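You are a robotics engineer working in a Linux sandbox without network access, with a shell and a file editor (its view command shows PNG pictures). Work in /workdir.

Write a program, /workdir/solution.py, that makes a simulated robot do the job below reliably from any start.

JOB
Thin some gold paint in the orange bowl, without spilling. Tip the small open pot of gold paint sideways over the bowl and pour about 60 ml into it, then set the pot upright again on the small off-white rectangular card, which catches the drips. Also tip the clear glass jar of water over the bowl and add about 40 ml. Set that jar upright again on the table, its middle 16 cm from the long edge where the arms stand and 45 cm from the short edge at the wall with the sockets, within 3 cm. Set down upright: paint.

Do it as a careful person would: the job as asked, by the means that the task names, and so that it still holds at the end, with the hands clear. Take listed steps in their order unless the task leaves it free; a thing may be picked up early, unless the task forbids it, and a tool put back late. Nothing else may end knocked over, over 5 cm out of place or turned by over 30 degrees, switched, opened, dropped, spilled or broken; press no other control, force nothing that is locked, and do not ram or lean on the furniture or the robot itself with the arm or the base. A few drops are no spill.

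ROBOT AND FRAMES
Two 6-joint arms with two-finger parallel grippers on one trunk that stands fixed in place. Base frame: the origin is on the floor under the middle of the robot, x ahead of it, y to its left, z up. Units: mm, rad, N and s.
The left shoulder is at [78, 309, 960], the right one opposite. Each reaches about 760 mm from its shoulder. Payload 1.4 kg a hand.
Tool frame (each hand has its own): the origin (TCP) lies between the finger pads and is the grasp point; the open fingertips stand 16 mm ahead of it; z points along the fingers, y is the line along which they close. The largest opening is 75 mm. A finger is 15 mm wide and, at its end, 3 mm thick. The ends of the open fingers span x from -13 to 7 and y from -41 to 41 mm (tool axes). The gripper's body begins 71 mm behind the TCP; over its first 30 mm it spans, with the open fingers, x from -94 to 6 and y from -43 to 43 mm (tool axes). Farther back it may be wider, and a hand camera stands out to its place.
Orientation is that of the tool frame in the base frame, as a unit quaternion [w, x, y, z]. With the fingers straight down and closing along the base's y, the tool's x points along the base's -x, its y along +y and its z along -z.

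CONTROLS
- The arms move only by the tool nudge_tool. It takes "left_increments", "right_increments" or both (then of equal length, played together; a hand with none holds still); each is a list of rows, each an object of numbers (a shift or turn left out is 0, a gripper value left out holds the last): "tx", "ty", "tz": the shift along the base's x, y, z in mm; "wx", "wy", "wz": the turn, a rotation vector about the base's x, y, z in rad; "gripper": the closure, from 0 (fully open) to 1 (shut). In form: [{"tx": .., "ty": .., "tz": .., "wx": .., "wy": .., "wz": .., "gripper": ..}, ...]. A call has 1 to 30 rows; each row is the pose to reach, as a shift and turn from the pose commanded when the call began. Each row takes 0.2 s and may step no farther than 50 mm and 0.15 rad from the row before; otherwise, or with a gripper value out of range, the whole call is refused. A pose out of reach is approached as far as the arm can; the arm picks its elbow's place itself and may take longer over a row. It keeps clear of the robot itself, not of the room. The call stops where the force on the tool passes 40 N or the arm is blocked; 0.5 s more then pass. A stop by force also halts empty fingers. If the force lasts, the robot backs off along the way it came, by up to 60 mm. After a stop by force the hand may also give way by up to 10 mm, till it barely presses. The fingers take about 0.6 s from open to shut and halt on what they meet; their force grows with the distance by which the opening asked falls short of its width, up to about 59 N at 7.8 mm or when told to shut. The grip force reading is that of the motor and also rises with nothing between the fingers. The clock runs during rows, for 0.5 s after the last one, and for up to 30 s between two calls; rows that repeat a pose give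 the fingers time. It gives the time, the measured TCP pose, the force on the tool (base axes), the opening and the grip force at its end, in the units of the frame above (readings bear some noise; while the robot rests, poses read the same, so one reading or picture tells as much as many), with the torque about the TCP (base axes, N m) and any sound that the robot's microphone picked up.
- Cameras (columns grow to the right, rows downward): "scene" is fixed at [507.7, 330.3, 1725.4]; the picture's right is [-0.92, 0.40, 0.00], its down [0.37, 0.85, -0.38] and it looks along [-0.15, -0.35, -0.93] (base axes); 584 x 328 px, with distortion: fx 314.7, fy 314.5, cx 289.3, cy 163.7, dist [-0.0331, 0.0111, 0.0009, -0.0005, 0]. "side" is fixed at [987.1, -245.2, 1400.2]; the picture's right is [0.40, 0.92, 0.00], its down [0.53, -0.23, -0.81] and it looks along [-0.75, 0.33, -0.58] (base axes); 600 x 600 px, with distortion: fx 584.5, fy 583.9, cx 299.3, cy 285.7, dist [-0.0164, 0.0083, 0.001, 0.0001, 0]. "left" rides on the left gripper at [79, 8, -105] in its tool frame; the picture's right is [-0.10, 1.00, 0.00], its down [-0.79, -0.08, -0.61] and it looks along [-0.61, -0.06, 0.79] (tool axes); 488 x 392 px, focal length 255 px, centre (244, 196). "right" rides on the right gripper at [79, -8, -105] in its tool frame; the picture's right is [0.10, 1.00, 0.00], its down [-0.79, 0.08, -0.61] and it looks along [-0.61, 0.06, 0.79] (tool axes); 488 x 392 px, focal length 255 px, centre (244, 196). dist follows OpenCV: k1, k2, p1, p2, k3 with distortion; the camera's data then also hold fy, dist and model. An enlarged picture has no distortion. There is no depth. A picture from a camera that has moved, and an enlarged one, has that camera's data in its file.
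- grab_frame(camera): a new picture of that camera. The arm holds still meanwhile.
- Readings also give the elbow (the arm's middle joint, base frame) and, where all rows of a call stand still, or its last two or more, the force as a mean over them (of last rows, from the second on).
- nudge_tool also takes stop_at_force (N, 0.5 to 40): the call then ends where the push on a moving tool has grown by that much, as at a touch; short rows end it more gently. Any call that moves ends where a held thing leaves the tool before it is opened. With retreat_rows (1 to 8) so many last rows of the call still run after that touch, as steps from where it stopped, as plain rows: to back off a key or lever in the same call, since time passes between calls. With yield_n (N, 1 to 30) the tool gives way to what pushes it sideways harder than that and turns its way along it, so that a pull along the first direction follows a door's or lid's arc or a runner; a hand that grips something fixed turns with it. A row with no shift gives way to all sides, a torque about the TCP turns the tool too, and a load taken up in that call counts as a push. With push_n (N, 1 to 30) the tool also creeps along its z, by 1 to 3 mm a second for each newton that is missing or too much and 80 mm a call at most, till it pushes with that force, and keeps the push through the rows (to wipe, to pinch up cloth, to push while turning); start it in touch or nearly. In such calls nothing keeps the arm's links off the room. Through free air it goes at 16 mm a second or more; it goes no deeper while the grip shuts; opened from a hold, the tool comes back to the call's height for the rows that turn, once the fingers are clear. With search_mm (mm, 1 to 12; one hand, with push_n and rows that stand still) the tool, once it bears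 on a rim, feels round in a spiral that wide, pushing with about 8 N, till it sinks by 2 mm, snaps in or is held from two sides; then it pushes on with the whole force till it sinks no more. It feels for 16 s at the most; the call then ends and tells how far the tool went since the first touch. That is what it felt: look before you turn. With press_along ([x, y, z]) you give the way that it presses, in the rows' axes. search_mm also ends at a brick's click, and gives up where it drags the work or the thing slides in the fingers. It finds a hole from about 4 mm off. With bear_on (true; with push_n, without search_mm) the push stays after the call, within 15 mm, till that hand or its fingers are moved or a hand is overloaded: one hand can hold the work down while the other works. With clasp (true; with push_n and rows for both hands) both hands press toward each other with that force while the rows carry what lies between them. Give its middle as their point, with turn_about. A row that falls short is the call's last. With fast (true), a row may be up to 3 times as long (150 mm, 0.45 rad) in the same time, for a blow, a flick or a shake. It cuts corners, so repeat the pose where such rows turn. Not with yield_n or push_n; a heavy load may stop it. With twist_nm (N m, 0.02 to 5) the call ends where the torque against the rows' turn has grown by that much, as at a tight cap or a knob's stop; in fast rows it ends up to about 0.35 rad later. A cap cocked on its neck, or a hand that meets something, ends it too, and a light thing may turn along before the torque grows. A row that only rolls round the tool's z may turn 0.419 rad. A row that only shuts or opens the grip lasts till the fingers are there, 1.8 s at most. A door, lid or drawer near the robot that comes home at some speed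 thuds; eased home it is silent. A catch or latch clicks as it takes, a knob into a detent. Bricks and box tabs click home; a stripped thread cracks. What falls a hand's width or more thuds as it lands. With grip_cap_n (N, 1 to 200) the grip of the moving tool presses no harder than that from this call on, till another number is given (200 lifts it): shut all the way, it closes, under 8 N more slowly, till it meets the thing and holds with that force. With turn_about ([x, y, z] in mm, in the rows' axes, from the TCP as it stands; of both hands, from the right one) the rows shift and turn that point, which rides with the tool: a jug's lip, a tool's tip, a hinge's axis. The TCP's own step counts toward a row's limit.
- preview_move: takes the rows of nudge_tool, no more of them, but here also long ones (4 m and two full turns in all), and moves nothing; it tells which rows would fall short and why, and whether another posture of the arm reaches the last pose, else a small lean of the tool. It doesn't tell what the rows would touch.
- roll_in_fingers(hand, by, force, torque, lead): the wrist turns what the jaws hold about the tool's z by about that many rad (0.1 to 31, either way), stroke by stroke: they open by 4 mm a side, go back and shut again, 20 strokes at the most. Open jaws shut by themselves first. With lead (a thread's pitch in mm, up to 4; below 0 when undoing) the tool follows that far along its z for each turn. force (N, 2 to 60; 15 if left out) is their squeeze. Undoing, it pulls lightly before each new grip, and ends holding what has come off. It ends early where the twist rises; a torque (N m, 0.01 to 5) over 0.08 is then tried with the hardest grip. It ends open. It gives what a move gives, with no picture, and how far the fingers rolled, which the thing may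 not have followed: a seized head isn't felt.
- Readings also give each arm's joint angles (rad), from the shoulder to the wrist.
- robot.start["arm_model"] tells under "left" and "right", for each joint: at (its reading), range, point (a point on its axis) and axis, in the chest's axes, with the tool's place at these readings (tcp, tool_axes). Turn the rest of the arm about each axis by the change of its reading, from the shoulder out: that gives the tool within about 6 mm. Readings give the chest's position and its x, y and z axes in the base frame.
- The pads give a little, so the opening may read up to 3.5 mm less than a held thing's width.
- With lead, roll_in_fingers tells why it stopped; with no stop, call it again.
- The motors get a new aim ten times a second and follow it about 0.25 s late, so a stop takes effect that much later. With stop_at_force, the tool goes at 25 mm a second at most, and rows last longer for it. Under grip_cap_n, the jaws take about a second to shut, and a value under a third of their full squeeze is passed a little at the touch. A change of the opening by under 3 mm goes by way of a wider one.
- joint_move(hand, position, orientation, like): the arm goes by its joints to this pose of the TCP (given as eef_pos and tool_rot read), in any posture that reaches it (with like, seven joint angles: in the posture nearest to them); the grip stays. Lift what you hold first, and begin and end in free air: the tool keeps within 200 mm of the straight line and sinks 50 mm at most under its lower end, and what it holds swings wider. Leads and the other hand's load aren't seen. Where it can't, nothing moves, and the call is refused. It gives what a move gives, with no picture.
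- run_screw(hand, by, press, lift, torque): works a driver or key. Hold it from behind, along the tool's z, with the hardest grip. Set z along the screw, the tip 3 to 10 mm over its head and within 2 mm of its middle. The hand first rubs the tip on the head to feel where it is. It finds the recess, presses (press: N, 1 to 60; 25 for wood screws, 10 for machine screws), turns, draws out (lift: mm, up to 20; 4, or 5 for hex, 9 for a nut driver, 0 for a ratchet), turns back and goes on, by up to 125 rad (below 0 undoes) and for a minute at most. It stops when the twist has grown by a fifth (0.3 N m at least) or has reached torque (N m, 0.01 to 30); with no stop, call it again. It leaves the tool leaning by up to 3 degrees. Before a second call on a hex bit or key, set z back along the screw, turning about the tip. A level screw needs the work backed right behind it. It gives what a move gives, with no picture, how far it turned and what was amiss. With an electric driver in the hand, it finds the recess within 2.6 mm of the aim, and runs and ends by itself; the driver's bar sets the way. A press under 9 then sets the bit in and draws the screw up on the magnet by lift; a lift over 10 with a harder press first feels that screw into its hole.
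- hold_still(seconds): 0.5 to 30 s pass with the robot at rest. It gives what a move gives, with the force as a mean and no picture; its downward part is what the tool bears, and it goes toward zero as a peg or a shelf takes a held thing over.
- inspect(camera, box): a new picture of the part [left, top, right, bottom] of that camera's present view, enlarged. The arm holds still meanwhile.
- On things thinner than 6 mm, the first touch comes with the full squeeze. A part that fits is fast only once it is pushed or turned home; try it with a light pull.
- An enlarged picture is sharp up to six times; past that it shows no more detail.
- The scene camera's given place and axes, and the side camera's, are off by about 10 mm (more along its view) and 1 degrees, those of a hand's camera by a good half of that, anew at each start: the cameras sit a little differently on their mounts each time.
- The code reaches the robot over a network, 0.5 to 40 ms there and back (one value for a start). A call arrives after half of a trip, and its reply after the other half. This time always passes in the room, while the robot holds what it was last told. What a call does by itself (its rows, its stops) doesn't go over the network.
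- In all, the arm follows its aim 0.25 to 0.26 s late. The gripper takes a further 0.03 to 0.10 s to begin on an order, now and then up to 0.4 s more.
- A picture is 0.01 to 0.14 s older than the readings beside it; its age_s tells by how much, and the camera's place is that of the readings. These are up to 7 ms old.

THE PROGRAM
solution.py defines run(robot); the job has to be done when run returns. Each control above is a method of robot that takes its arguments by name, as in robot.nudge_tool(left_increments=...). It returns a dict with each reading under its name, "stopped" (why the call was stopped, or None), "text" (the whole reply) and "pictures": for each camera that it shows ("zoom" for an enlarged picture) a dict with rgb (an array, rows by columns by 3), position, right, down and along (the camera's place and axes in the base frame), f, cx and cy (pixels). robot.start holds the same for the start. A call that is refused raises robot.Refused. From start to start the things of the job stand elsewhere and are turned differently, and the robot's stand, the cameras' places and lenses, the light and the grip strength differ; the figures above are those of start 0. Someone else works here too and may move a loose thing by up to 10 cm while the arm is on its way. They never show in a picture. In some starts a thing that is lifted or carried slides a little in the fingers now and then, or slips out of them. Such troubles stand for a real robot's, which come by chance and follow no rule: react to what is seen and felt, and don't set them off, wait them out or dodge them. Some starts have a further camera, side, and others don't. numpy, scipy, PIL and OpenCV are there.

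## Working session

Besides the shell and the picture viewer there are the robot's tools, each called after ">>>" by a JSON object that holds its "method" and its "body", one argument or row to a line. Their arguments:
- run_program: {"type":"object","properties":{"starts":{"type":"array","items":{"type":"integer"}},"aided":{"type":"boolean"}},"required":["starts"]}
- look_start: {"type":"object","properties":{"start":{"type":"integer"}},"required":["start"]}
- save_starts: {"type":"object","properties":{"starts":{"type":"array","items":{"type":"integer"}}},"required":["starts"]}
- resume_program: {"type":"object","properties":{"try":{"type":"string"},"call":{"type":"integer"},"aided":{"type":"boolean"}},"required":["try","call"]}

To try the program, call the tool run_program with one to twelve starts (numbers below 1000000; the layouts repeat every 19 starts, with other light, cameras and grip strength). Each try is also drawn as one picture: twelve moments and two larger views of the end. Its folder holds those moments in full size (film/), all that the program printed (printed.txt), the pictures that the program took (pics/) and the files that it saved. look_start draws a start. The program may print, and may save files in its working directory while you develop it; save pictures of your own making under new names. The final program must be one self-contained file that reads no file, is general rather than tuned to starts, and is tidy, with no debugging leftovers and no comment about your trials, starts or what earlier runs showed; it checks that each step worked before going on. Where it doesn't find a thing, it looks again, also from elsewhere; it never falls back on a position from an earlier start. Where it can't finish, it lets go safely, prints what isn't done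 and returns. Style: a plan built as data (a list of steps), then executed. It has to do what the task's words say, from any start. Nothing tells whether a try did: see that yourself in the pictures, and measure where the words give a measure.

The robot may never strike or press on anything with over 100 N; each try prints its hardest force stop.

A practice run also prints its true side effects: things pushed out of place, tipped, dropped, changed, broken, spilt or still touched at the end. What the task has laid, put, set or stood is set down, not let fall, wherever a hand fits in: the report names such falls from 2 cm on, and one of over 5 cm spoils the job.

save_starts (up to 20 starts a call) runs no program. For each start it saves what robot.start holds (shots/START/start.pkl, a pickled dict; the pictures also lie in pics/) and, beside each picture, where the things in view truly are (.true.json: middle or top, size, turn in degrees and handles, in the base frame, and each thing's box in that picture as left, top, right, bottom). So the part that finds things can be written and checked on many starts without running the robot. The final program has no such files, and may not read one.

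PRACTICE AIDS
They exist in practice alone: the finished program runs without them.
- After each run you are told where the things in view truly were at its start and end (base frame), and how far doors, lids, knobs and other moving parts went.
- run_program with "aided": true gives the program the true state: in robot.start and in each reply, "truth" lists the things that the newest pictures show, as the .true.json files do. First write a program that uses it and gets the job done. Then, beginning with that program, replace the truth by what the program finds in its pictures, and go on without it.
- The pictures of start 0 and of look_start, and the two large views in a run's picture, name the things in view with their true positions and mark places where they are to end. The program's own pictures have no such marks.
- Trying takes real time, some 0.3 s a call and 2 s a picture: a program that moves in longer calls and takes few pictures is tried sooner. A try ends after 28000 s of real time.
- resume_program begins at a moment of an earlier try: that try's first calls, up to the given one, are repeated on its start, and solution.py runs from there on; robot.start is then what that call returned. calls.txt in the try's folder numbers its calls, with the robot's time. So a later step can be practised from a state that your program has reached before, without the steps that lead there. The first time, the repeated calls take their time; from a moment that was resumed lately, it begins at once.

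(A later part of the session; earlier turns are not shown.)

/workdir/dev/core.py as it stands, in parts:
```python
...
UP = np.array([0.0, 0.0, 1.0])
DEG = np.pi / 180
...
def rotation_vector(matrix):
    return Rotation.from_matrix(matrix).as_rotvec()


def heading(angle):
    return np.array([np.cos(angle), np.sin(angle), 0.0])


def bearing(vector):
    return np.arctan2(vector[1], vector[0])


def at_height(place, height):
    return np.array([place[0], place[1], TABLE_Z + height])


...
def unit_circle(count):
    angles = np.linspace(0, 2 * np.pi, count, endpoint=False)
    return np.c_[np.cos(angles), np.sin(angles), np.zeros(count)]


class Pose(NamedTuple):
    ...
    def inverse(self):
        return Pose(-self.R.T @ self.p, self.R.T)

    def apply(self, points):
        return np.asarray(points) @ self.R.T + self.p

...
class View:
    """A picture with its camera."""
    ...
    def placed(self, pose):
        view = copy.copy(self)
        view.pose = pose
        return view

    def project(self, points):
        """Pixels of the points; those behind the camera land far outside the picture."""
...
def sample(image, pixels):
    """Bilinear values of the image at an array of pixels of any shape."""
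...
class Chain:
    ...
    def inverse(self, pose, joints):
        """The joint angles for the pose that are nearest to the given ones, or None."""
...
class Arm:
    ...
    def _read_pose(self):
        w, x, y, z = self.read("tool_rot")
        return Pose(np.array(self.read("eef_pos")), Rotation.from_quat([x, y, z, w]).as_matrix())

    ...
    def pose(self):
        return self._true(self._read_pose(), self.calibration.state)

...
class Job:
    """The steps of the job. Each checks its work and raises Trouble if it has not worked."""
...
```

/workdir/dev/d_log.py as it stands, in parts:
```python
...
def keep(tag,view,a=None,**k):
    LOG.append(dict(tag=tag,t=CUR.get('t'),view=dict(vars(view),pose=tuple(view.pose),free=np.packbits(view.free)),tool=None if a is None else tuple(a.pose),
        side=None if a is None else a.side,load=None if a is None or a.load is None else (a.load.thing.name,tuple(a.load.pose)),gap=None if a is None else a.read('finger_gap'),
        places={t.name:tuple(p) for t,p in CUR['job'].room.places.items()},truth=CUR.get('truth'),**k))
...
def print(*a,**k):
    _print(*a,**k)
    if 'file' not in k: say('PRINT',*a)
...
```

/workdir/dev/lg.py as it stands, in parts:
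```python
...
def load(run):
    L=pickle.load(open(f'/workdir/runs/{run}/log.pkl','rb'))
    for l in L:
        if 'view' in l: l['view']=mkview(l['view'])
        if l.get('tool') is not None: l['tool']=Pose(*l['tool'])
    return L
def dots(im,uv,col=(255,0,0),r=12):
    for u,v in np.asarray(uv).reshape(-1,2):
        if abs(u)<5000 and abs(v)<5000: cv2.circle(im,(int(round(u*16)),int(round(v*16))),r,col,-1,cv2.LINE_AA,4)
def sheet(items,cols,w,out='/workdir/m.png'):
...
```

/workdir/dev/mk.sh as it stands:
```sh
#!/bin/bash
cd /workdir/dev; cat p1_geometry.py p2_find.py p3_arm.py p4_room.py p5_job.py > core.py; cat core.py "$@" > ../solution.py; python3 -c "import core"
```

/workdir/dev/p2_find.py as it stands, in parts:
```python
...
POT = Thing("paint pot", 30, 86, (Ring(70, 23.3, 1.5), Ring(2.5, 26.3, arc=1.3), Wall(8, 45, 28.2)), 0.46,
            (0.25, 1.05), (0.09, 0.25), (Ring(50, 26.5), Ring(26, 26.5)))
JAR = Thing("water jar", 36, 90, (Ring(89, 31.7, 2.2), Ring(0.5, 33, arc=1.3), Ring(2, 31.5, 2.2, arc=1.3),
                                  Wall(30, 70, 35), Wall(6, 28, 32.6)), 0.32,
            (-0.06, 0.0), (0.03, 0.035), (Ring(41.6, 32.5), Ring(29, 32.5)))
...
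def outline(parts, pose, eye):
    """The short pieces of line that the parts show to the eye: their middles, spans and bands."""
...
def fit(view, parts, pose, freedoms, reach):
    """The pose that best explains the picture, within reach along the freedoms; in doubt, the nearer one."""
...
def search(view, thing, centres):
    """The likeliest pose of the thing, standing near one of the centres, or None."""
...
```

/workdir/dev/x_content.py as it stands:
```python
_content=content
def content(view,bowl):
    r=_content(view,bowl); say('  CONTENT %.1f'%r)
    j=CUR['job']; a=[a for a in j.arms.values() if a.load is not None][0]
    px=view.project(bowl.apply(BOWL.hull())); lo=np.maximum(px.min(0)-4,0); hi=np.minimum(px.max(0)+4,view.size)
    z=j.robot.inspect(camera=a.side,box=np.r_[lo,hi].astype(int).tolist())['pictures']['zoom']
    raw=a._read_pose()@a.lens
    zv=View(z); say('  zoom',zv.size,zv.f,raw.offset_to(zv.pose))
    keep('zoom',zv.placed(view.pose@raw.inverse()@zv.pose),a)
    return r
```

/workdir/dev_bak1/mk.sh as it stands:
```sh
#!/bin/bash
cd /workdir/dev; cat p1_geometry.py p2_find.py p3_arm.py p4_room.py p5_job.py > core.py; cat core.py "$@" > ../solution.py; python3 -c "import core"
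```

View /workdir/m.png

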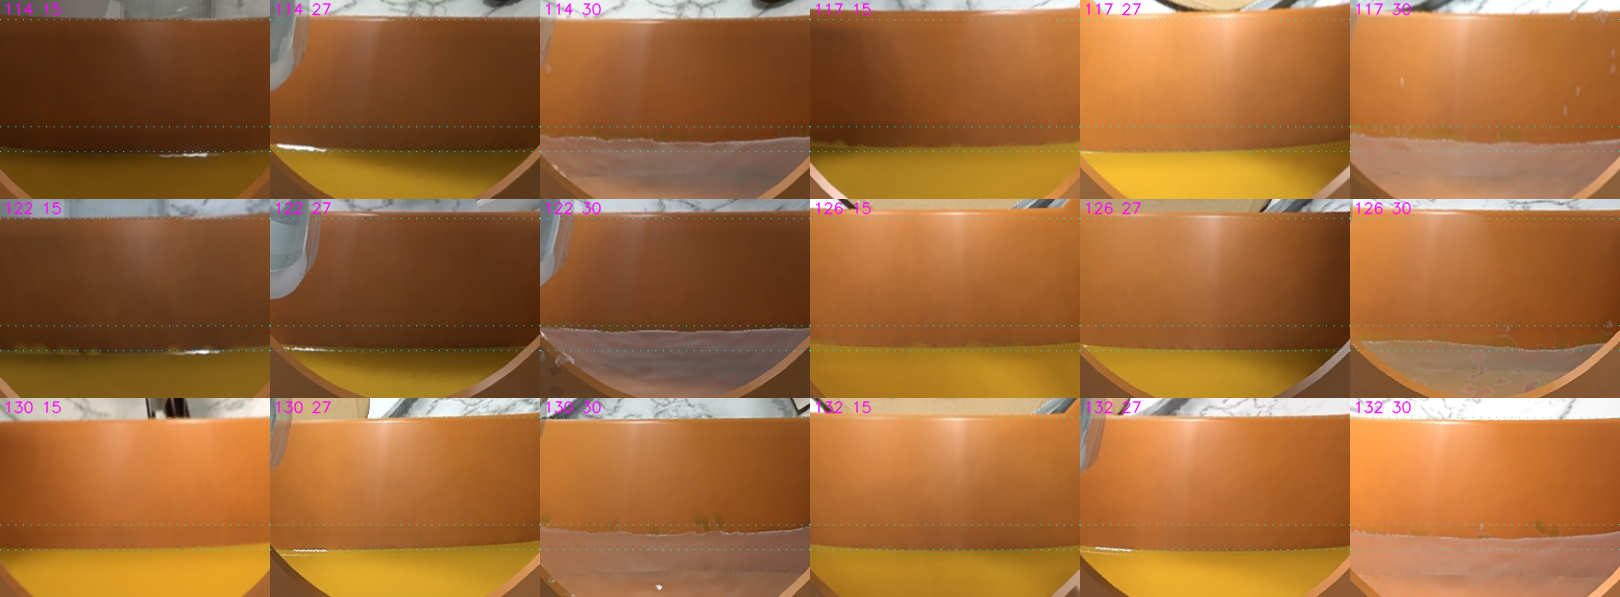

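```bash
cd /workdir/dev; for s in 114 117 126; do grep -h -E "look.*ves" ../runs/015_start$s/log.txt | cut -c12-170 | tail -8; echo; done; cat > t_sl.py <<'E'
from lg import *
import sys
items=[]
for run in sys.argv[1:]:
    L=load(run)
    pick=[i for i,l in enumerate(L) if l.get('tool') is not None and l['side']=='right' and l['load'] and l['tag']!='zoom'][:6]
    for i in pick:
        im=L[i]['view'].rgb[30:340,150:350]
        items.append((f'{run[9:]} {i}',im.copy()))
sheet(items,6,270)
E
python3 t_sl.py 015_start114 015_start117 015_start126
```

```text
look 16 set_down>check_hold 11 True gap 57.8 ves [469.4 270.3 873.2] 0.3 [([469.0, 271.0, 874.0], 0)]
look 17 set_down>check_hold 12 True gap 57.8 ves [528.6 268.7 828.6] 0.4 [([528.0, 268.0, 829.0], 0)]
look 24 pick_up>check_hold 9 True gap 70.2 ves [ 375.4 -271.2  795.1] 0.0 [([373.0, -268.0, 795.0], 0)]
look 25 pick_up>check_hold 10 True gap 69.8 ves [ 370.3 -271.2  868. ] 1.6 [([368.0, -268.0, 867.0], 2)]
look 26 pour>gauge>check_hold 11 True gap 69.8 ves [ 389.9 -183.9  875.1] 0.6 [([388.0, -181.0, 875.0], 1)]
look 28 pour>aim_at_bowl>check_hold 12 True gap 69.7 ves [ 372.9 -122.8  877.7] 43.4 [([372.0, -120.0, 876.0], 41)]
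look 29 pour>gauge>check_hold 13 True gap 69.7 ves [ 396.5 -184.   872.2] 1.0 [([395.0, -182.0, 871.0], 1)]
look 31 set_down>check_hold 14 True gap 69.8 ves [ 477.9 -278.2  823.8] 1.1 [([475.0, -276.0, 813.0], 7)]

look 16 set_down>check_hold 11 True gap 57.7 ves [488.4 262.9 872.1] 0.6 [([478.0, 258.0, 872.0], 1)]
look 17 set_down>check_hold 12 True gap 57.7 ves [547.4 259.9 828.9] 0.7 [([537.0, 255.0, 829.0], 1)]
look 24 pick_up>check_hold 9 True gap 69.7 ves [ 381.7 -245.8  794.7] 0.1 [([382.0, -245.0, 795.0], 0)]
look 25 pick_up>check_hold 10 True gap 69.7 ves [ 377.3 -246.2  868.4] 1.3 [([378.0, -246.0, 867.0], 1)]
look 26 pour>gauge>check_hold 11 True gap 69.7 ves [ 410.1 -122.2  873.3] 1.1 [([409.0, -123.0, 873.0], 1)]
look 28 pour>aim_at_bowl>check_hold 12 True gap 69.7 ves [ 507.5 -191.4  879.9] 43.2 [([505.0, -190.0, 878.0], 40)]
look 29 pour>gauge>check_hold 13 True gap 69.2 ves [ 504.4 -255.9  866.8] 2.1 [([503.0, -253.0, 864.0], 2)]
look 31 set_down>check_hold 14 True gap 69.2 ves [ 478.2 -277.8  826.6] 0.6 [([478.0, -275.0, 825.0], 3)]

look 25 pick_up>check_hold 10 True gap 69.7 ves [ 355.3 -162.7  869.3] 1.8 [([355.0, -168.0, 869.0], 2)]
look 26 pour>gauge>check_hold 11 True gap 69.6 ves [397.   44.8 873.8] 1.0 [([395.0, 39.0, 871.0], 3)]
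look 28 pour>aim_at_bowl>check_hold 12 True gap 69.6 ves [511.  -15.8 880.4] 43.6 [([509.0, -21.0, 877.0], 41)]
look 29 pour>gauge>check_hold 13 True gap 69.6 ves [549.3 -74.7 871.7] 1.4 [([548.0, -77.0, 868.0], 7)]
look 31 set_down>check_hold 14 True gap 69.6 ves [ 429.6 -176.   826.5] 0.8 [([430.0, -180.0, 824.0], 8)]
look 37 set_down>pick_up>check_hold 20 True gap 70.3 ves [ 445.6 -172.3  794.9] 0.0 [([444.0, -179.0, 795.0], 0)]
look 38 set_down>pick_up>check_hold 21 True gap 70.3 ves [ 440.2 -174.3  865.7] 2.2 [([438.0, -180.0, 866.0], 2)]
look 39 set_down>check_hold 22 True gap 70.3 ves [ 428.8 -179.   826.3] 1.1 [([427.0, -185.0, 827.0], 1)]
```

View /workdir/m.png

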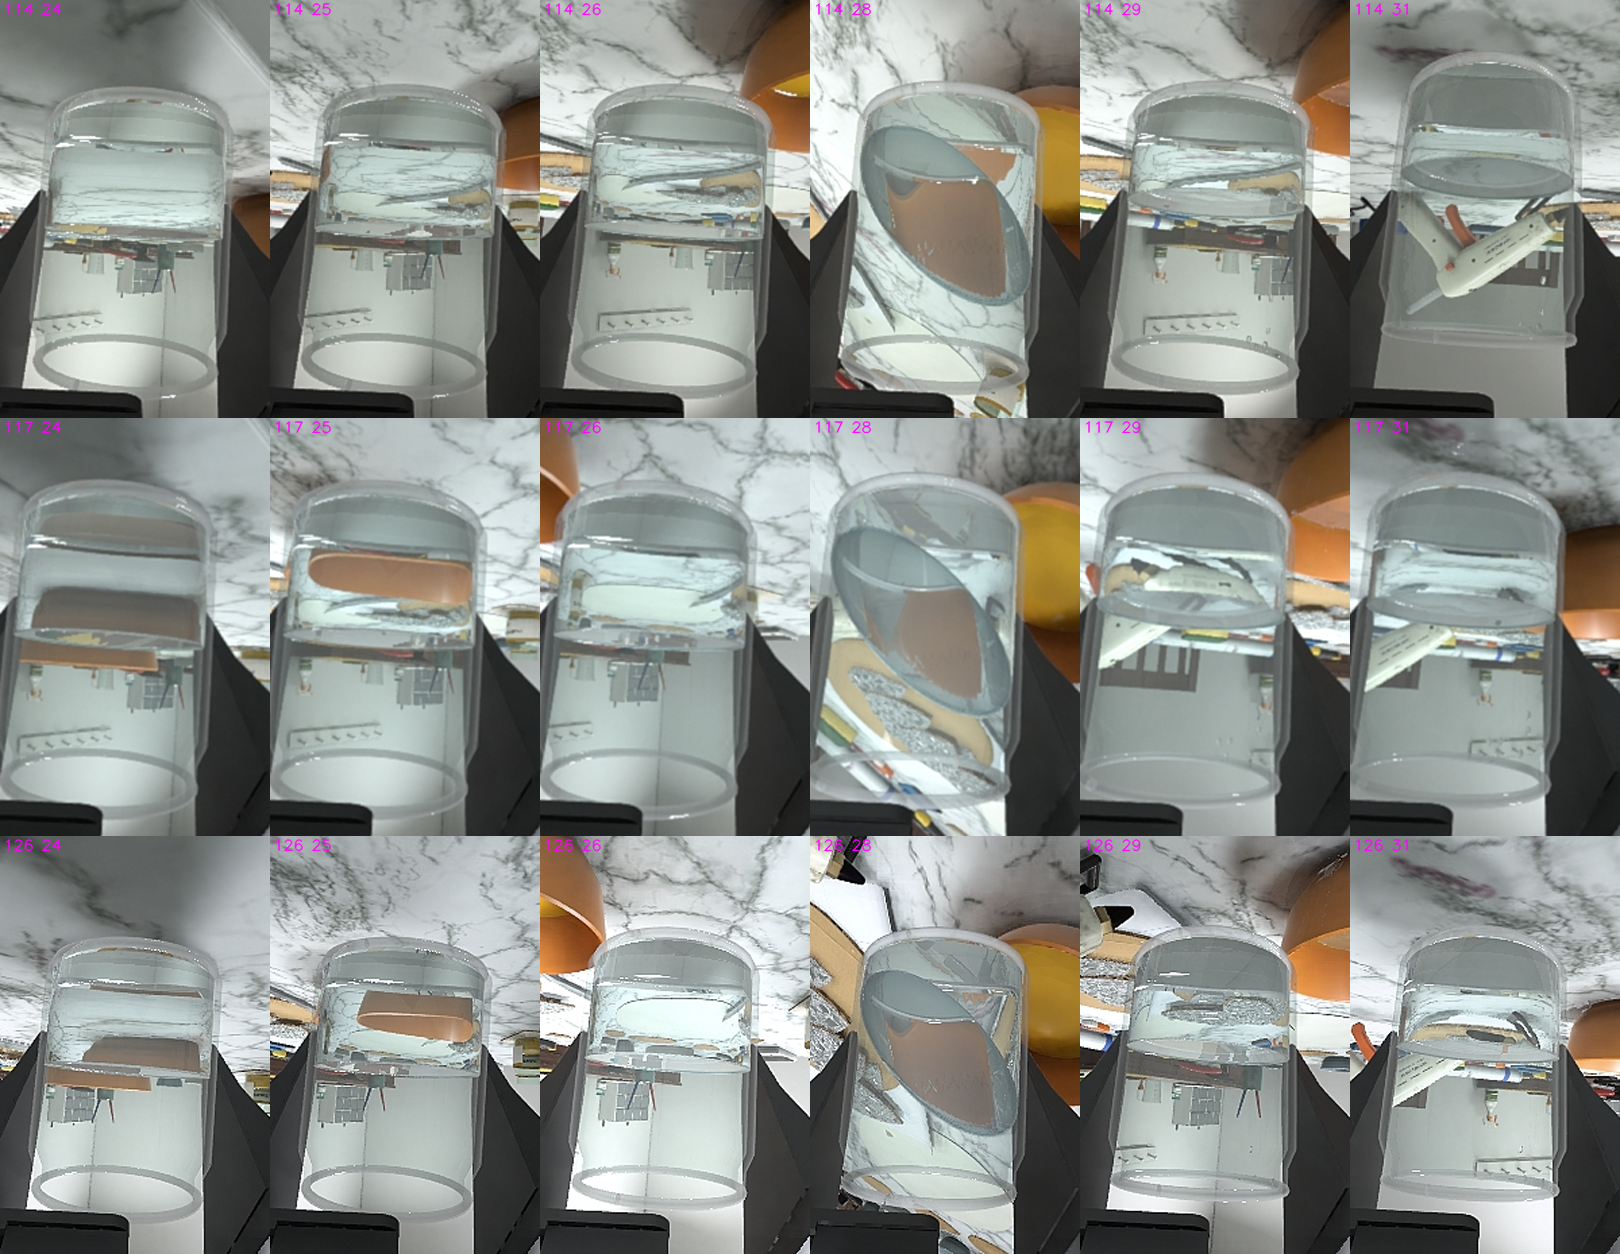

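```bash
cd /workdir/dev; cat > t_late.py <<'E'
from lg import *
import sys
items=[]
for run in sys.argv[1:]:
    L=load(run); k=[i for i,l in enumerate(L) if l['tag']=='zoom'][-1]
    for i in range(k-1,len(L)):
        l=L[i]
        if l['tag']=='zoom' or 'bowl' not in l['places']: continue
        v=l['view']; c=at_height(l['places']['bowl'][0],30); u,w=v.project(c); h=int(70*v.f/np.linalg.norm(c-v.pose.p))
        if 0<u<488 and 0<w<392 and v.pose.p[2]>860: items.append((f"{run[9:]} {i} t+{l['t']-L[k]['t']:.0f}",cv2.getRectSubPix(v.rgb,(2*h,2*h),(float(u),float(w)))))
sheet(items,7,200)
E
python3 t_late.py $(cd ../runs; ls -d 015_*); ls ../runs/015_start122 ../runs/015_start122/film
```

```text
../runs/015_start122:
calls.txt
film
film.png
log.pkl
log.txt
moves.pkl
pics
printed.txt
solution.py

../runs/015_start122/film:
00_0s.png
01_7s.png
02_51s.png
03_63s.png
04_85s.png
05_97s.png
06_122s.png
07_138s.png
08_171s.png
09_192s.png
10_228s.png
11_243s.png
```

View /workdir/m.png

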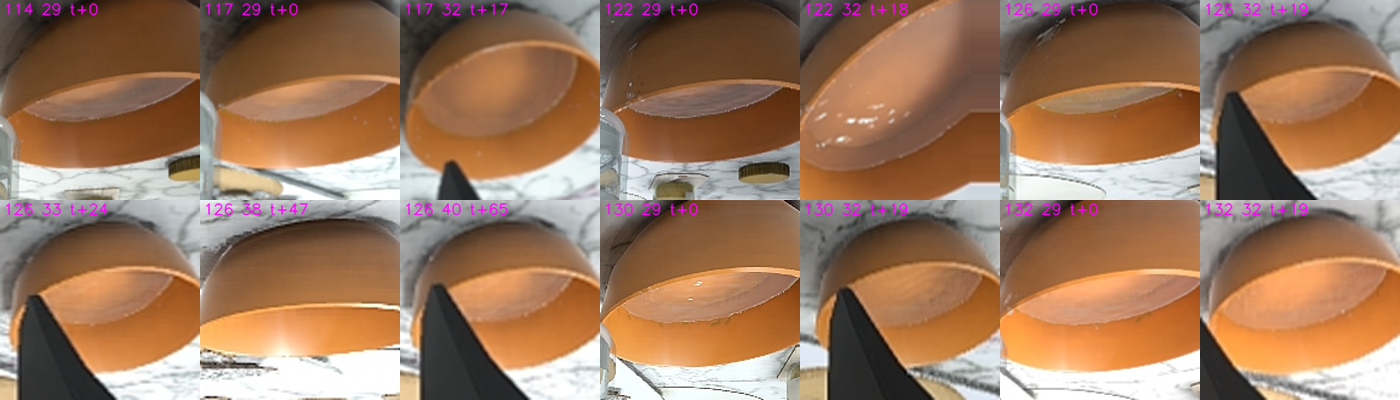

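```bash
cd /workdir/dev; cat > t_jl.py <<'E'
from lg import *
import sys
items=[]
for run in sys.argv[1:]:
    L=load(run)
    J=[i for i,l in enumerate(L) if l.get('tool') is not None and l['side']=='right' and l['load'] and l['tag']!='zoom']
    up=[i for i in J if (L[i]['tool']@Pose(*L[i]['load'][1])).R[2,2]>0.99]
    tilted=[i for i in J if i not in up]
    for i in (up[1],[k for k in up if k>tilted[0]][0]):
        l=L[i]; v=l['view']; held=l['tool']@Pose(*l['load'][1])
        s=fit(v,JAR.parts,held,np.c_[held.R.T[[0,2]],np.zeros((2,3))],9); held=s.pose
        heights=np.arange(95,-6,-0.25); eye=held.inverse().apply(v.pose.p)
        around=np.array([heading(bearing(eye)+t) for t in np.linspace(-72,72,130)*DEG])
        im=sample(v.rgb,v.project(held.apply(33*around+heights[:,None,None]*UP))).copy()
        for h in range(0,91,10): im[int((95-h)*4),:12]=(255,0,0); im[int((95-h)*4),-12:]=(255,0,0)
        items.append((f'{run[9:]} {i}',im))
sheet(items,12,130)
E
python3 t_jl.py 013_start79 013_start84 013_start94 014_start103 014_start105 014_start106 015_start122 015_start130 015_start132 015_start114 015_start117 015_start126
```

```text
(no output)
```

View /workdir/m.png

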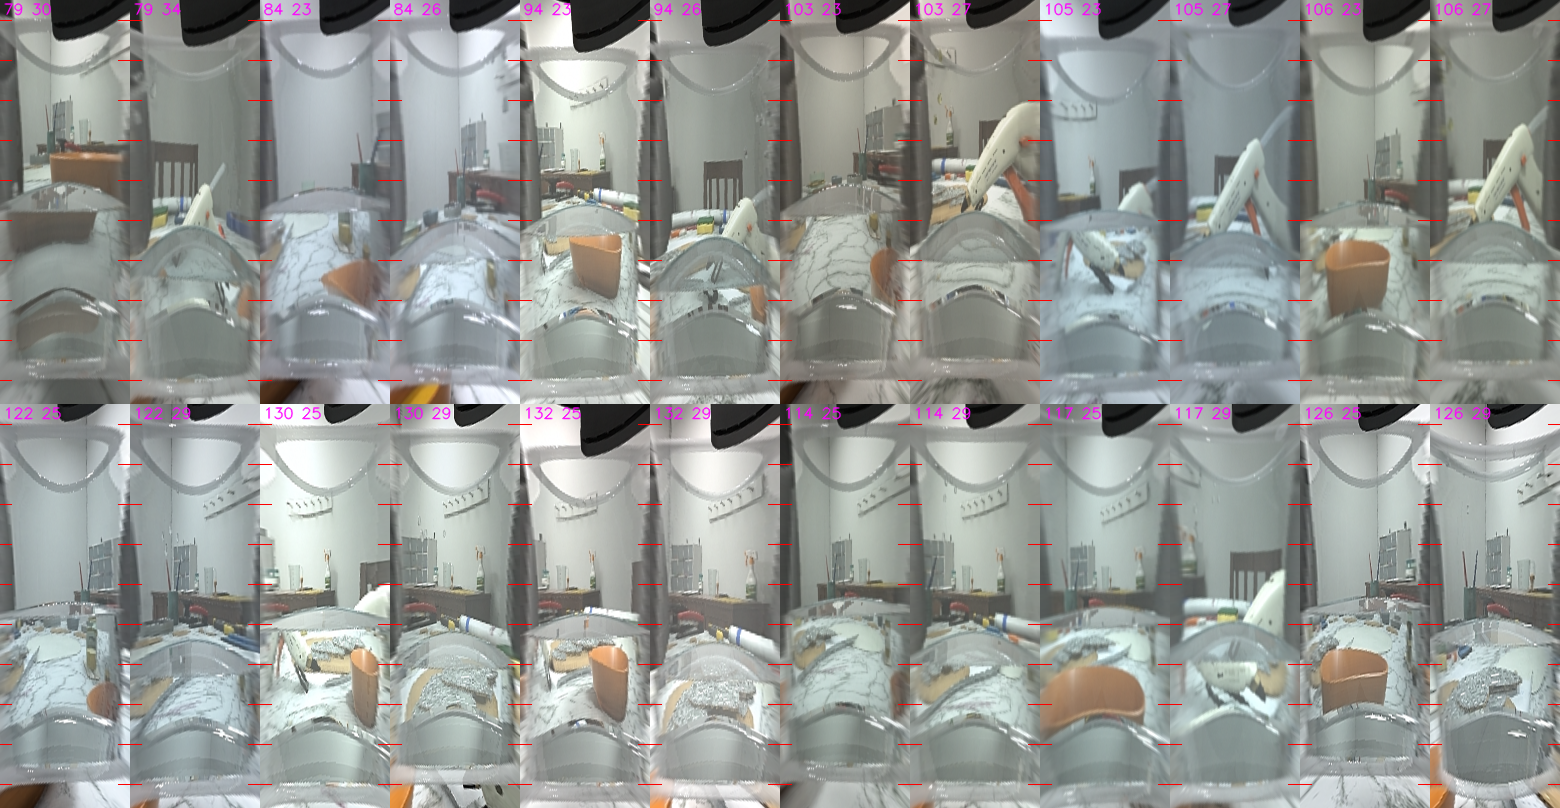

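```bash
cd /workdir/dev; python3 - <<'E'
import glob,re
for f in sorted(glob.glob('../runs/01[0-5]_*/log.txt')):
    out=[]
    for l in open(f):
        m=re.search(r'look (\d+) (\S+) .*gap (\S+) ves \[(.*?)\] (\S+) \[\(\[(.*?)\], (\d+)\)',l)
        if m:
            z=float(m[4].split()[2]); zt=float(m[6].split(',')[2]); d=int(m[7])-float(m[5])
            if abs(d)>1.8 or z-zt>2.5: out.append(f"{'J' if float(m[3])>64 else 'P'}{m[1]}:{m[2].split('>')[-2][:6]}({d:+.0f}°,{zt-z:+.0f})")
    if out: print(f.split('/')[2],' '.join(out))
E
cat > x_rim.py <<'E'
_check_hold=Job.check_hold
def check_hold(self,arm):
    view=_check_hold(self,arm); th=arm.load.thing
    cam=arm.first_view.placed(arm.mount)
    c=cam.project(arm.load.pose.apply((th.height-12)*UP))
    z=self.robot.inspect(camera=arm.side,box=np.r_[c-[87,70],c+[87,70]].astype(int).tolist())['pictures']['zoom']
    raw=arm._read_pose()@arm.lens; zv=View(z)
    keep('rim',zv.placed(view.pose@raw.inverse()@zv.pose),arm,raw=tuple(raw),zraw=tuple(zv.pose),mount=tuple(arm.mount),c=c)
    return view
Job.check_hold=check_hold
E
./mk.sh d_log.py x_content.py x_rim.py
```

```text
010_start0 J55:set_do(+3°,-1) J56:set_do(+4°,-2)
011_start47 P17:aim_at(+8°,-2) P18:aim_at(-5°,-2) P19:aim_at(+9°,-3) P20:aim_at(-5°,-2)
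011_start51 P11:aim_at(+2°,-4) P13:aim_at(+2°,-4) P14:aim_at(-1°,-4) P15:aim_at(+2°,-4) P16:aim_at(-2°,-4) P17:aim_at(+1°,-4) P18:aim_at(-1°,-4) P19:aim_at(+4°,-6) P20:aim_at(-3°,-5)
012_start57 P15:set_do(+5°,-2) P16:set_do(+5°,-3)
012_start64 P13:pour(-2°,-1) P15:set_do(+4°,+0) P16:set_do(+4°,+0)
012_start69 J38:set_do(+7°,-6)
013_start83 P14:set_do(+7°,+1) P15:set_do(+6°,-1) P23:set_do(+5°,+1) P24:set_do(+5°,-1)
013_start84 J25:aim_at(-0°,-3)
014_start103 P14:set_do(+2°,-0)
014_start96 P11:aim_at(+3°,+2) P14:set_do(+3°,+3)
015_start114 J28:aim_at(-2°,-2) J31:set_do(+6°,-11)
015_start117 J28:aim_at(-3°,-2) J29:gauge(-0°,-3) J31:set_do(+2°,-2)
015_start126 J26:gauge(+2°,-3) J28:aim_at(-3°,-3) J29:gauge(+6°,-4) J31:set_do(+7°,-2)
```

>>> {"method": "run_program", "body": {
  "starts": [114,126,47,83,96],
  "aided": true
}}

```text
start 114: the program ran to its end; ended at 243 s after 117 calls; force stops 0; side effects: none; picture: runs/016_start114/film.png
truly, at the start (base frame, mm): poster paint jar middle [506.0, 75.0, 793.0], turned 27.0 degrees; bead bowl middle [372.0, -78.0, 775.0], turned 0.0 degrees; cardboard gift tag middle [535.0, 270.0, 751.0], turned -113.0 degrees; rinsing jar middle [373.0, -270.0, 795.0], turned -104.0 degrees; craft table front top [445.0, 20.0, 750.0], turned -90.0 degrees; lid middle [380.0, 170.0, 757.0], turned -90.0 degrees; glue gun stand middle [693.0, -193.0, 766.0], turned to -0.0 degrees (shut 0.0, open 135.0)
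truly, at the end (base frame, mm): poster paint jar middle [533.0, 271.0, 795.0], turned 48.0 degrees; bead bowl middle [372.0, -78.0, 775.0], turned 0.0 degrees; cardboard gift tag middle [535.0, 270.0, 751.0], turned -113.0 degrees; rinsing jar middle [480.0, -280.0, 795.0], turned -147.0 degrees; craft table front top [445.0, 20.0, 750.0], turned -90.0 degrees
truly, parts that move: glue gun stand turns from 0 (shut) to 135 (open) degrees: -0 at the start, -0 to -0 on the way, -0 at the end; glue gun trigger turns from 0 (shut) to 16 (open) degrees: -0 at the start, -0 to -0 on the way, -0 at the end; socket switch turns from 0 (shut) to 16 (open) degrees: 0 at the start, 0 to 0 on the way, 0 at the end; glue gun switch slides from 0 (shut) to 9 (open) mm: -0 at the start, -0 to -0 on the way, -0 at the end
The bowl's level shows about 62 ml from the paint pot.
The bowl's level shows about 31 ml from the water jar.
Done.

start 126: the program ran to its end; ended at 255 s after 117 calls; force stops 0; side effects: none; picture: runs/016_start126/film.png
truly, at the start (base frame, mm): poster paint jar middle [497.0, 146.0, 793.0], turned 43.0 degrees; bead bowl middle [499.0, 17.0, 775.0], turned 103.0 degrees; cardboard gift tag middle [388.0, 380.0, 751.0], turned -124.0 degrees; rinsing jar middle [359.0, -168.0, 795.0], turned -95.0 degrees; craft table front top [395.0, 120.0, 750.0], turned -90.0 degrees; lid middle [330.0, 270.0, 757.0], turned -90.0 degrees
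truly, at the end (base frame, mm): poster paint jar middle [386.0, 379.0, 795.0], turned 136.0 degrees; bead bowl middle [499.0, 17.0, 775.0], turned 103.0 degrees; cardboard gift tag middle [388.0, 380.0, 751.0], turned -124.0 degrees; rinsing jar middle [435.0, -182.0, 795.0], turned -127.0 degrees; craft table front top [395.0, 120.0, 750.0], turned -90.0 degrees; lid middle [330.0, 270.0, 757.0], turned -90.0 degrees; socket switch middle [602.0, -608.0, 920.0], turned to 0.0 degrees (shut 0.0, open 16.0); glue gun plug middle [690.0, -607.0, 920.0], turned 180.0 degrees
truly, parts that move: socket switch turns from 0 (shut) to 16 (open) degrees: 0 at the start, 0 to 0 on the way, 0 at the end; glue gun trigger turns from 0 (shut) to 16 (open) degrees: -0 at the start, -0 to -0 on the way, -0 at the end; glue gun stand turns from 0 (shut) to 135 (open) degrees: -0 at the start, -0 to -0 on the way, -0 at the end; glue gun switch slides from 0 (shut) to 9 (open) mm: -0 at the start, -0 to -0 on the way, -0 at the end
The bowl's level shows about 68 ml from the paint pot.
The bowl's level shows about 32 ml from the water jar.
Done.

start 47: the program ran to its end; ended at 278 s after 131 calls; force stops 0; side effects: none; picture: runs/016_start47/film.png
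truly, at the start (base frame, mm): poster paint jar middle [614.0, 76.0, 793.0], turned 120.0 degrees; bead bowl middle [469.0, -35.0, 775.0], turned -104.0 degrees; cardboard gift tag middle [573.0, 246.0, 751.0], turned 39.0 degrees; rinsing jar middle [450.0, -288.0, 795.0], turned -113.0 degrees; craft table front top [495.0, 70.0, 750.0], turned -90.0 degrees; lid middle [430.0, 220.0, 757.0], turned -90.0 degrees
truly, at the end (base frame, mm): poster paint jar middle [577.0, 245.0, 795.0], turned 132.0 degrees; bead bowl middle [469.0, -35.0, 775.0], turned -104.0 degrees; cardboard gift tag middle [573.0, 246.0, 751.0], turned 39.0 degrees; rinsing jar middle [536.0, -227.0, 795.0], turned -111.0 degrees; craft table front top [495.0, 70.0, 750.0], turned -90.0 degrees; lid middle [430.0, 220.0, 757.0], turned -90.0 degrees
truly, parts that move: socket switch turns from 0 (shut) to 16 (open) degrees: 0 at the start, 0 to 0 on the way, 0 at the end; glue gun trigger turns from 0 (shut) to 16 (open) degrees: -0 at the start, -0 to -0 on the way, -0 at the end; glue gun stand turns from 0 (shut) to 135 (open) degrees: -0 at the start, -0 to -0 on the way, -0 at the end; glue gun switch slides from 0 (shut) to 9 (open) mm: -0 at the start, -0 to -0 on the way, -0 at the end
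The bowl's level shows about 56 ml from the paint pot.
The bowl's level shows about 25 ml from the water jar.
Done.

start 83: the program ran to its end; ended at 300 s after 149 calls; force stops 0; side effects: none; picture: runs/016_start83/film.png
truly, at the start (base frame, mm): poster paint jar middle [512.0, -27.0, 793.0], turned 156.0 degrees; bead bowl middle [351.0, -91.0, 775.0], turned -26.0 degrees; cardboard gift tag middle [467.0, 205.0, 751.0], turned -101.0 degrees; rinsing jar middle [334.0, -357.0, 795.0], turned 54.0 degrees; craft table front top [395.0, 20.0, 750.0], turned -90.0 degrees; lid middle [330.0, 170.0, 757.0], turned -90.0 degrees; plain cardboard petal middle [604.0, 525.0, 751.0], turned -76.0 degrees; glue gun stand middle [643.0, -193.0, 766.0], turned to -0.0 degrees (shut 0.0, open 135.0); loaded glue stick middle [703.0, -287.0, 868.0], turned 124.0 degrees; glue gun middle [681.0, -254.0, 778.0], turned 124.0 degrees
truly, at the end (base frame, mm): poster paint jar middle [465.0, 208.0, 795.0], turned -179.0 degrees; bead bowl middle [351.0, -91.0, 775.0], turned -26.0 degrees; cardboard gift tag middle [470.0, 208.0, 751.0], turned -100.0 degrees; rinsing jar middle [433.0, -273.0, 795.0], turned 122.0 degrees; craft table front top [395.0, 20.0, 750.0], turned -90.0 degrees; socket switch middle [602.0, -708.0, 920.0], turned to 0.0 degrees (shut 0.0, open 16.0); lid middle [330.0, 170.0, 757.0], turned -90.0 degrees
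truly, parts that move: glue gun stand turns from 0 (shut) to 135 (open) degrees: -0 at the start, -0 to -0 on the way, -0 at the end; socket switch turns from 0 (shut) to 16 (open) degrees: 0 at the start, 0 to 0 on the way, 0 at the end; glue gun trigger turns from 0 (shut) to 16 (open) degrees: -0 at the start, -0 to -0 on the way, -0 at the end; glue gun switch slides from 0 (shut) to 9 (open) mm: -0 at the start, -0 to -0 on the way, -0 at the end
The bowl's level shows about 47 ml from the paint pot.
Trouble in the step 'set the paint pot on the card': the paint pot does not stand on its place.
The bowl's level shows about 26 ml from the water jar.
Done.

start 96: the program ran to its end; ended at 250 s after 118 calls; force stops 0; side effects: none; picture: runs/016_start96/film.png
truly, at the start (base frame, mm): poster paint jar middle [568.0, 73.0, 793.0], turned 158.0 degrees; bead bowl middle [535.0, -65.0, 775.0], turned 96.0 degrees; cardboard gift tag middle [574.0, 214.0, 751.0], turned 110.0 degrees; rinsing jar middle [410.0, -217.0, 795.0], turned 32.0 degrees; craft table front top [495.0, 70.0, 750.0], turned -90.0 degrees; lid middle [430.0, 220.0, 757.0], turned -90.0 degrees
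truly, at the end (base frame, mm): poster paint jar middle [577.0, 212.0, 795.0], turned -171.0 degrees; bead bowl middle [535.0, -65.0, 775.0], turned 96.0 degrees; cardboard gift tag middle [574.0, 214.0, 751.0], turned 110.0 degrees; rinsing jar middle [530.0, -234.0, 795.0], turned 19.0 degrees; craft table front top [495.0, 70.0, 750.0], turned -90.0 degrees; lid middle [430.0, 220.0, 757.0], turned -90.0 degrees
truly, parts that move: socket switch turns from 0 (shut) to 16 (open) degrees: 0 at the start, 0 to 0 on the way, 0 at the end; glue gun trigger turns from 0 (shut) to 16 (open) degrees: -0 at the start, -0 to -0 on the way, -0 at the end; glue gun stand turns from 0 (shut) to 135 (open) degrees: -0 at the start, -0 to -0 on the way, -0 at the end; glue gun switch slides from 0 (shut) to 9 (open) mm: -0 at the start, -0 to -0 on the way, -0 at the end
The bowl's level shows about 59 ml from the paint pot.
The bowl's level shows about 34 ml from the water jar.
Done.
```

```bash
cd /workdir/dev; cat > slides.py <<'E'
import glob,re,sys
for f in sorted(glob.glob(f'../runs/{sys.argv[1]}_*/log.txt')):
    out=[]
    for l in open(f):
        m=re.search(r'look (\d+) (\S+) .*gap (\S+) ves \[(.*?)\] (\S+) \[\(\[(.*?)\], (\d+)\)',l)
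        if m:
            z=float(m[4].split()[2]); zt=float(m[6].split(',')[2]); d=int(m[7])-float(m[5])
            if abs(d)>1.3 or z-zt>2.5: out.append(f"{'J' if float(m[3])>64 else 'P'}{m[1]}:{m[2].split('>')[-2][:6]}({d:+.0f}°,{zt-z:+.0f})")
    print(f.split('/')[2],' '.join(out))
E
python3 slides.py 016; cat > t_rim.py <<'E'
from lg import *
import sys
items=[]
for a in sys.argv[1:]:
    run,side=a.split(':'); L=load(run)
    for i in [i for i,l in enumerate(L) if l['tag']=='rim' and l['side'][0]==side][:6]: items.append((f'{run[9:]} {i}',L[i]['view'].rgb.copy()))
sheet(items,6,290)
E
python3 t_rim.py 016_start114:r 016_start126:r 016_start47:l 016_start83:l 016_start96:l
```

```text
016_start114 
016_start126 J43:check_(+2°,-0)
016_start47 P18:check_(+2°,-1) P21:check_(+3°,-0) P24:check_(+3°,-1) P26:check_(+3°,-1) J41:check_(-1°,-4)
016_start83 P13:check_(+5°,-0) P16:check_(-5°,-1) P18:check_(+5°,-1) P21:check_(+9°,-2) P23:check_(+7°,-3)
016_start96 
```

View /workdir/m.png

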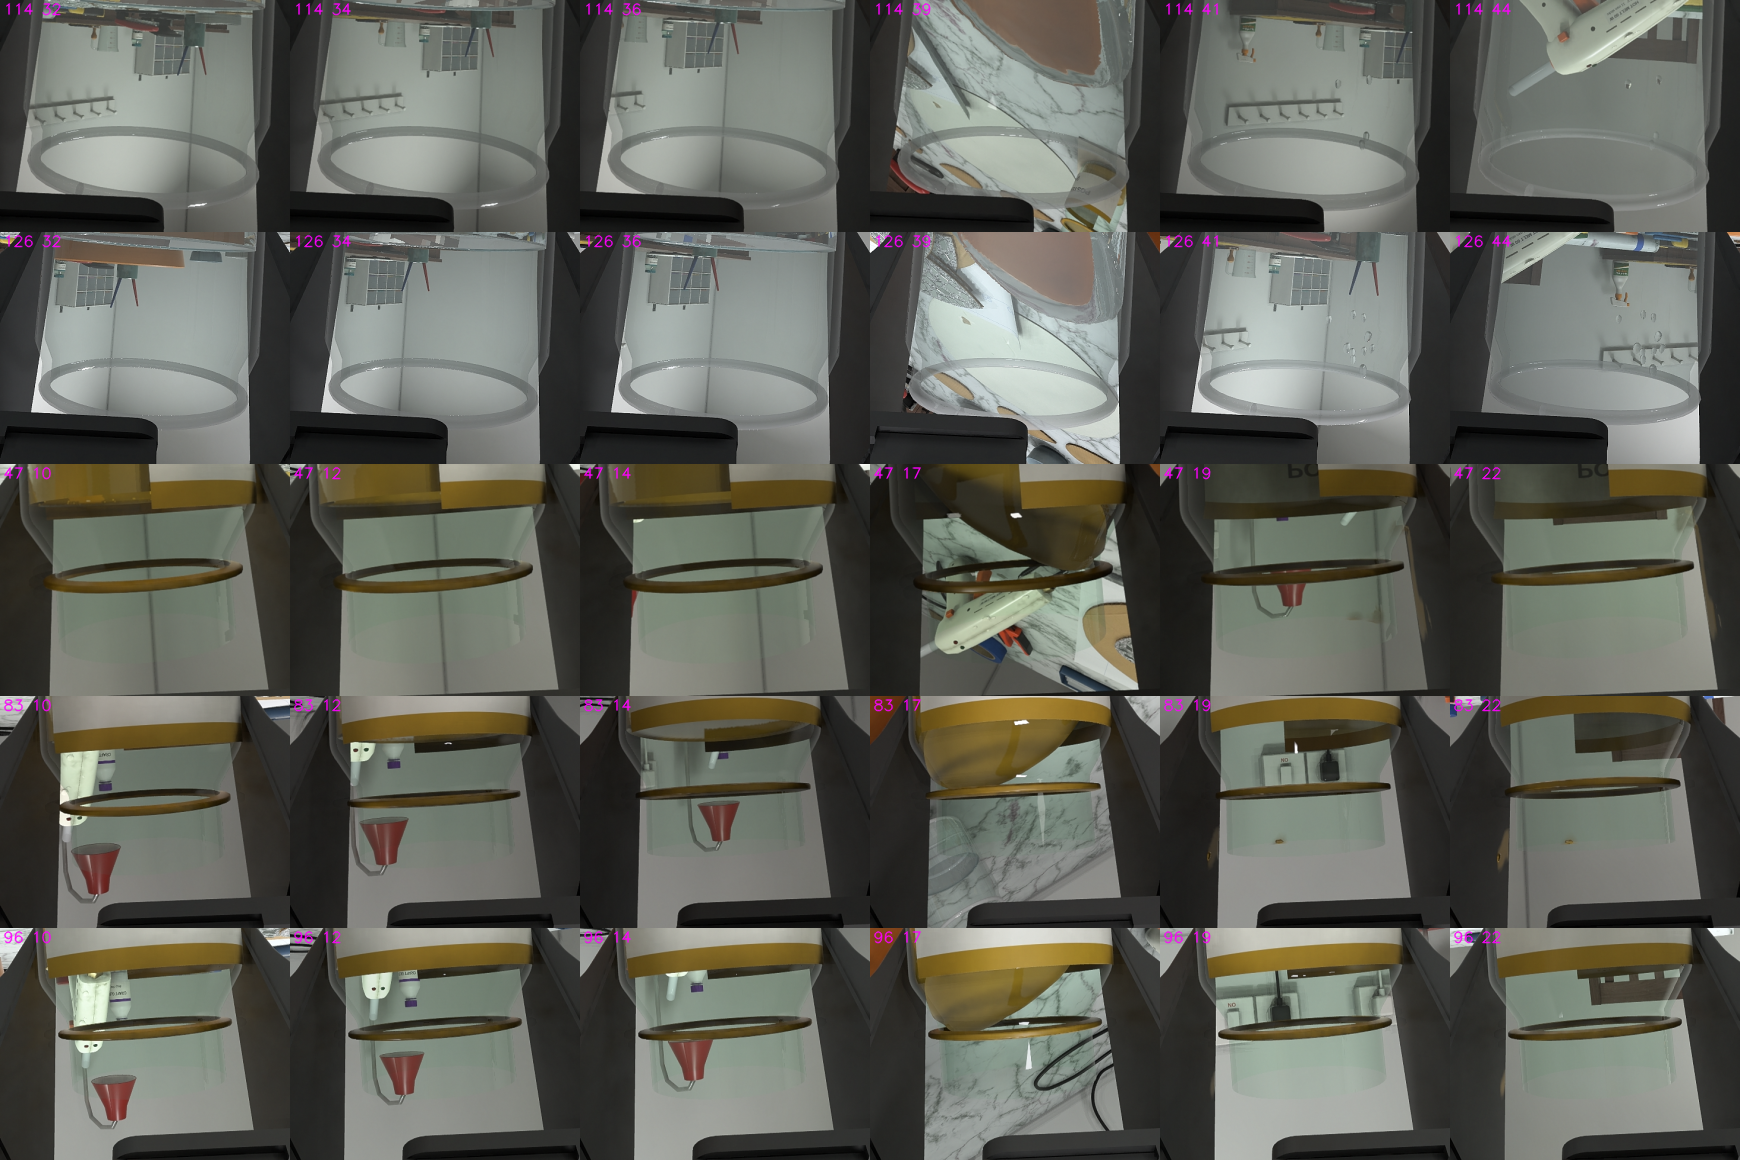

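```bash
cd /workdir/dev; grep -h stance ../runs/016_start{47,83,96}/log.txt; cat > t_hoop.py <<'E'
from lg import *
import sys,time,glob
np.set_printoptions(precision=1,suppress=True,linewidth=200)
class Hoop(NamedTuple):
    height: float
    radius: float
    thickness: float
    band: float = 0.0
    def lines(self, eye):
        out=unit_circle(40)[np.r_[0:40,0]]
        middle=self.radius*out+self.height*UP
        across=np.cross(np.cross(UP,out),eye-middle)
        across*=self.thickness/2/np.linalg.norm(across,axis=1)[:,None]
        return [middle+across,middle-across]
def rims(runs):
    for run in runs:
        L=load(run)
        for i,l in enumerate(L):
            if l['tag']=='rim':
                l['view'].free=np.ones(l['view'].rgb.shape[:2],bool); yield run,i,l
def refine(v,parts,held,n=5):
    from scipy.optimize import minimize
    F=np.zeros((5,6)); F[:3,:3]=held.R.T; F[3,3:]=0.02*held.R[:,1]; F[4,3:]=0.02*held.R[:,0]
    s=fit(v,parts,held,F[[1,2,3]],7.5); s=fit(v,parts,s.pose,F[[0,1,4]],6); s=fit(v,parts,s.pose,F[[0,2,3]],1.5); s=fit(v,parts,s.pose,F[[1,2,4]],1.5)
    return s
if __name__=='__main__':
    items=[]
    for run,i,l in rims(['016_start114','016_start83']):
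        th=POT if l['load'][0]=='paint pot' else JAR; v=l['view']; held=l['tool']@Pose(*l['load'][1])
        if len(items)>=24: break
        res=[]
        for t in ((2,2.5,3) if th is POT else (3,3.6,4.2)):
            parts=(Hoop(70,23.3,t),) if th is POT else (Hoop(89,31.7,t),)
            s=refine(v,parts,held); res.append((s.score,t,s,parts))
        _,t,s,parts=max(res,key=lambda r:r[0]); c=parts[0].height*UP
        print(run,i,th.name,np.array([r[0] for r in res])*100,(s.pose.apply(c)-held.apply(c))@held.R,rotation_vector(held.R.T@s.pose.R)/DEG)
        im=v.rgb.copy(); dots(im,v.project(outline(parts,s.pose,v.pose.p)[0]),r=20); items.append((f'{run[9:]} {i}',im[120:]))
    sheet(items,4,420)
E
python3 t_hoop.py
```

```text
 235  88.0   stance [-14.3  45. ] radial -38
 621 223.9   stance [46.4 45. ] radial 34
 271  88.4   stance [-78.1 -45. ] radial -54
 706 247.9   stance [47.6 45. ] radial 36
 260  91.2   stance [-74.1 -45. ] radial -38
 555 195.9   stance [50.4 45. ] radial 26
016_start114 10 paint pot [83.4 68.9 53.9] [2.5 1.1 1.1] [ 2.1 -0.1  0. ]
016_start114 12 paint pot [74.4 81.6 75. ] [5.1 1.5 1.5] [1.8 1.5 0. ]
016_start114 14 paint pot [82.2 73.6 67.4] [-4.3 -0.7 -0.6] [0.1 0.3 0. ]
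016_start114 17 paint pot [67.7 60.1 55.1] [-4.  -0.2  1.1] [ 0.1 -0.6  0. ]
016_start114 19 paint pot [74.5 86.2 79. ] [-6.3 -0.5 -0.6] [ 0.2  0.3 -0. ]
016_start114 22 paint pot [86.4 79.  75.5] [1.4 0.1 0.9] [2.1 0.3 0. ]
016_start114 24 paint pot [80.4 78.6 73.7] [-0.7  0.2  1.7] [0.5 2.1 0. ]
016_start114 32 water jar [82.7 81.  75.5] [-0.2 -1.5 -0.4] [ 0.2 -0.2  0. ]
016_start114 34 water jar [83.6 80.4 77.4] [ 0.2 -2.1 -0.6] [-0.  -0.2  0. ]
016_start114 36 water jar [79.9 78.2 71.2] [ 0.6 -1.5 -0.6] [ 0.3 -0.5 -0. ]
016_start114 39 water jar [72.4 71.3 66.9] [ 1.7 -0.2  0.5] [0.7 0.  0. ]
016_start114 41 water jar [86.  82.3 78.5] [ 0.5 -0.7 -1.1] [ 0.2  0.1 -0. ]
016_start114 44 water jar [70.5 71.3 63.7] [-1.4 -0.1 -1.2] [ 0.3 -0.5  0. ]
016_start83 10 paint pot [79.8 69.9 70.8] [-5.2  0.4  0.6] [-3.7 -4.4  0.1]
016_start83 12 paint pot [66.6 60.9 56.1] [ 2.8  1.7 -1.1] [-0.7 -1.  -0. ]
016_start83 14 paint pot [64.5 57.4 73.3] [-6.9  1.2 -5.2] [ 4.1 -4.9  0.1]
016_start83 17 paint pot [72.5 70.8 64. ] [-5.5  0.5 -4.2] [-5.9 -5.7  0.7]
016_start83 19 paint pot [51.5 93.6 37.5] [-9.1  1.9 -5. ] [ 0.2 -5.4 -0.1]
016_start83 22 paint pot [70.3 67.2 73.2] [-5.5  2.2 -5.8] [-6.5 -3.8 -0.1]
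016_start83 24 paint pot [68.7 68.2 71.8] [-0.6  0.3 -4.8] [-7.8 -1.7  0. ]
016_start83 31 paint pot [73.1 76.8 58.8] [-1.4 -1.2 -0.8] [ 2.2 -6.8  0.2]
016_start83 33 paint pot [84.3 74.7 78.5] [ 2.6 -2.7  2.9] [-1.3 -7.7  0.1]
016_start83 35 paint pot [68.2 74.2 74.7] [-5.7  1.2 -0.2] [ 4.2 -4.2 -0.3]
016_start83 37 paint pot [69.3 74.2 58.8] [-3.1  2.1  0.4] [ 3.7 -5.2 -0.1]
```

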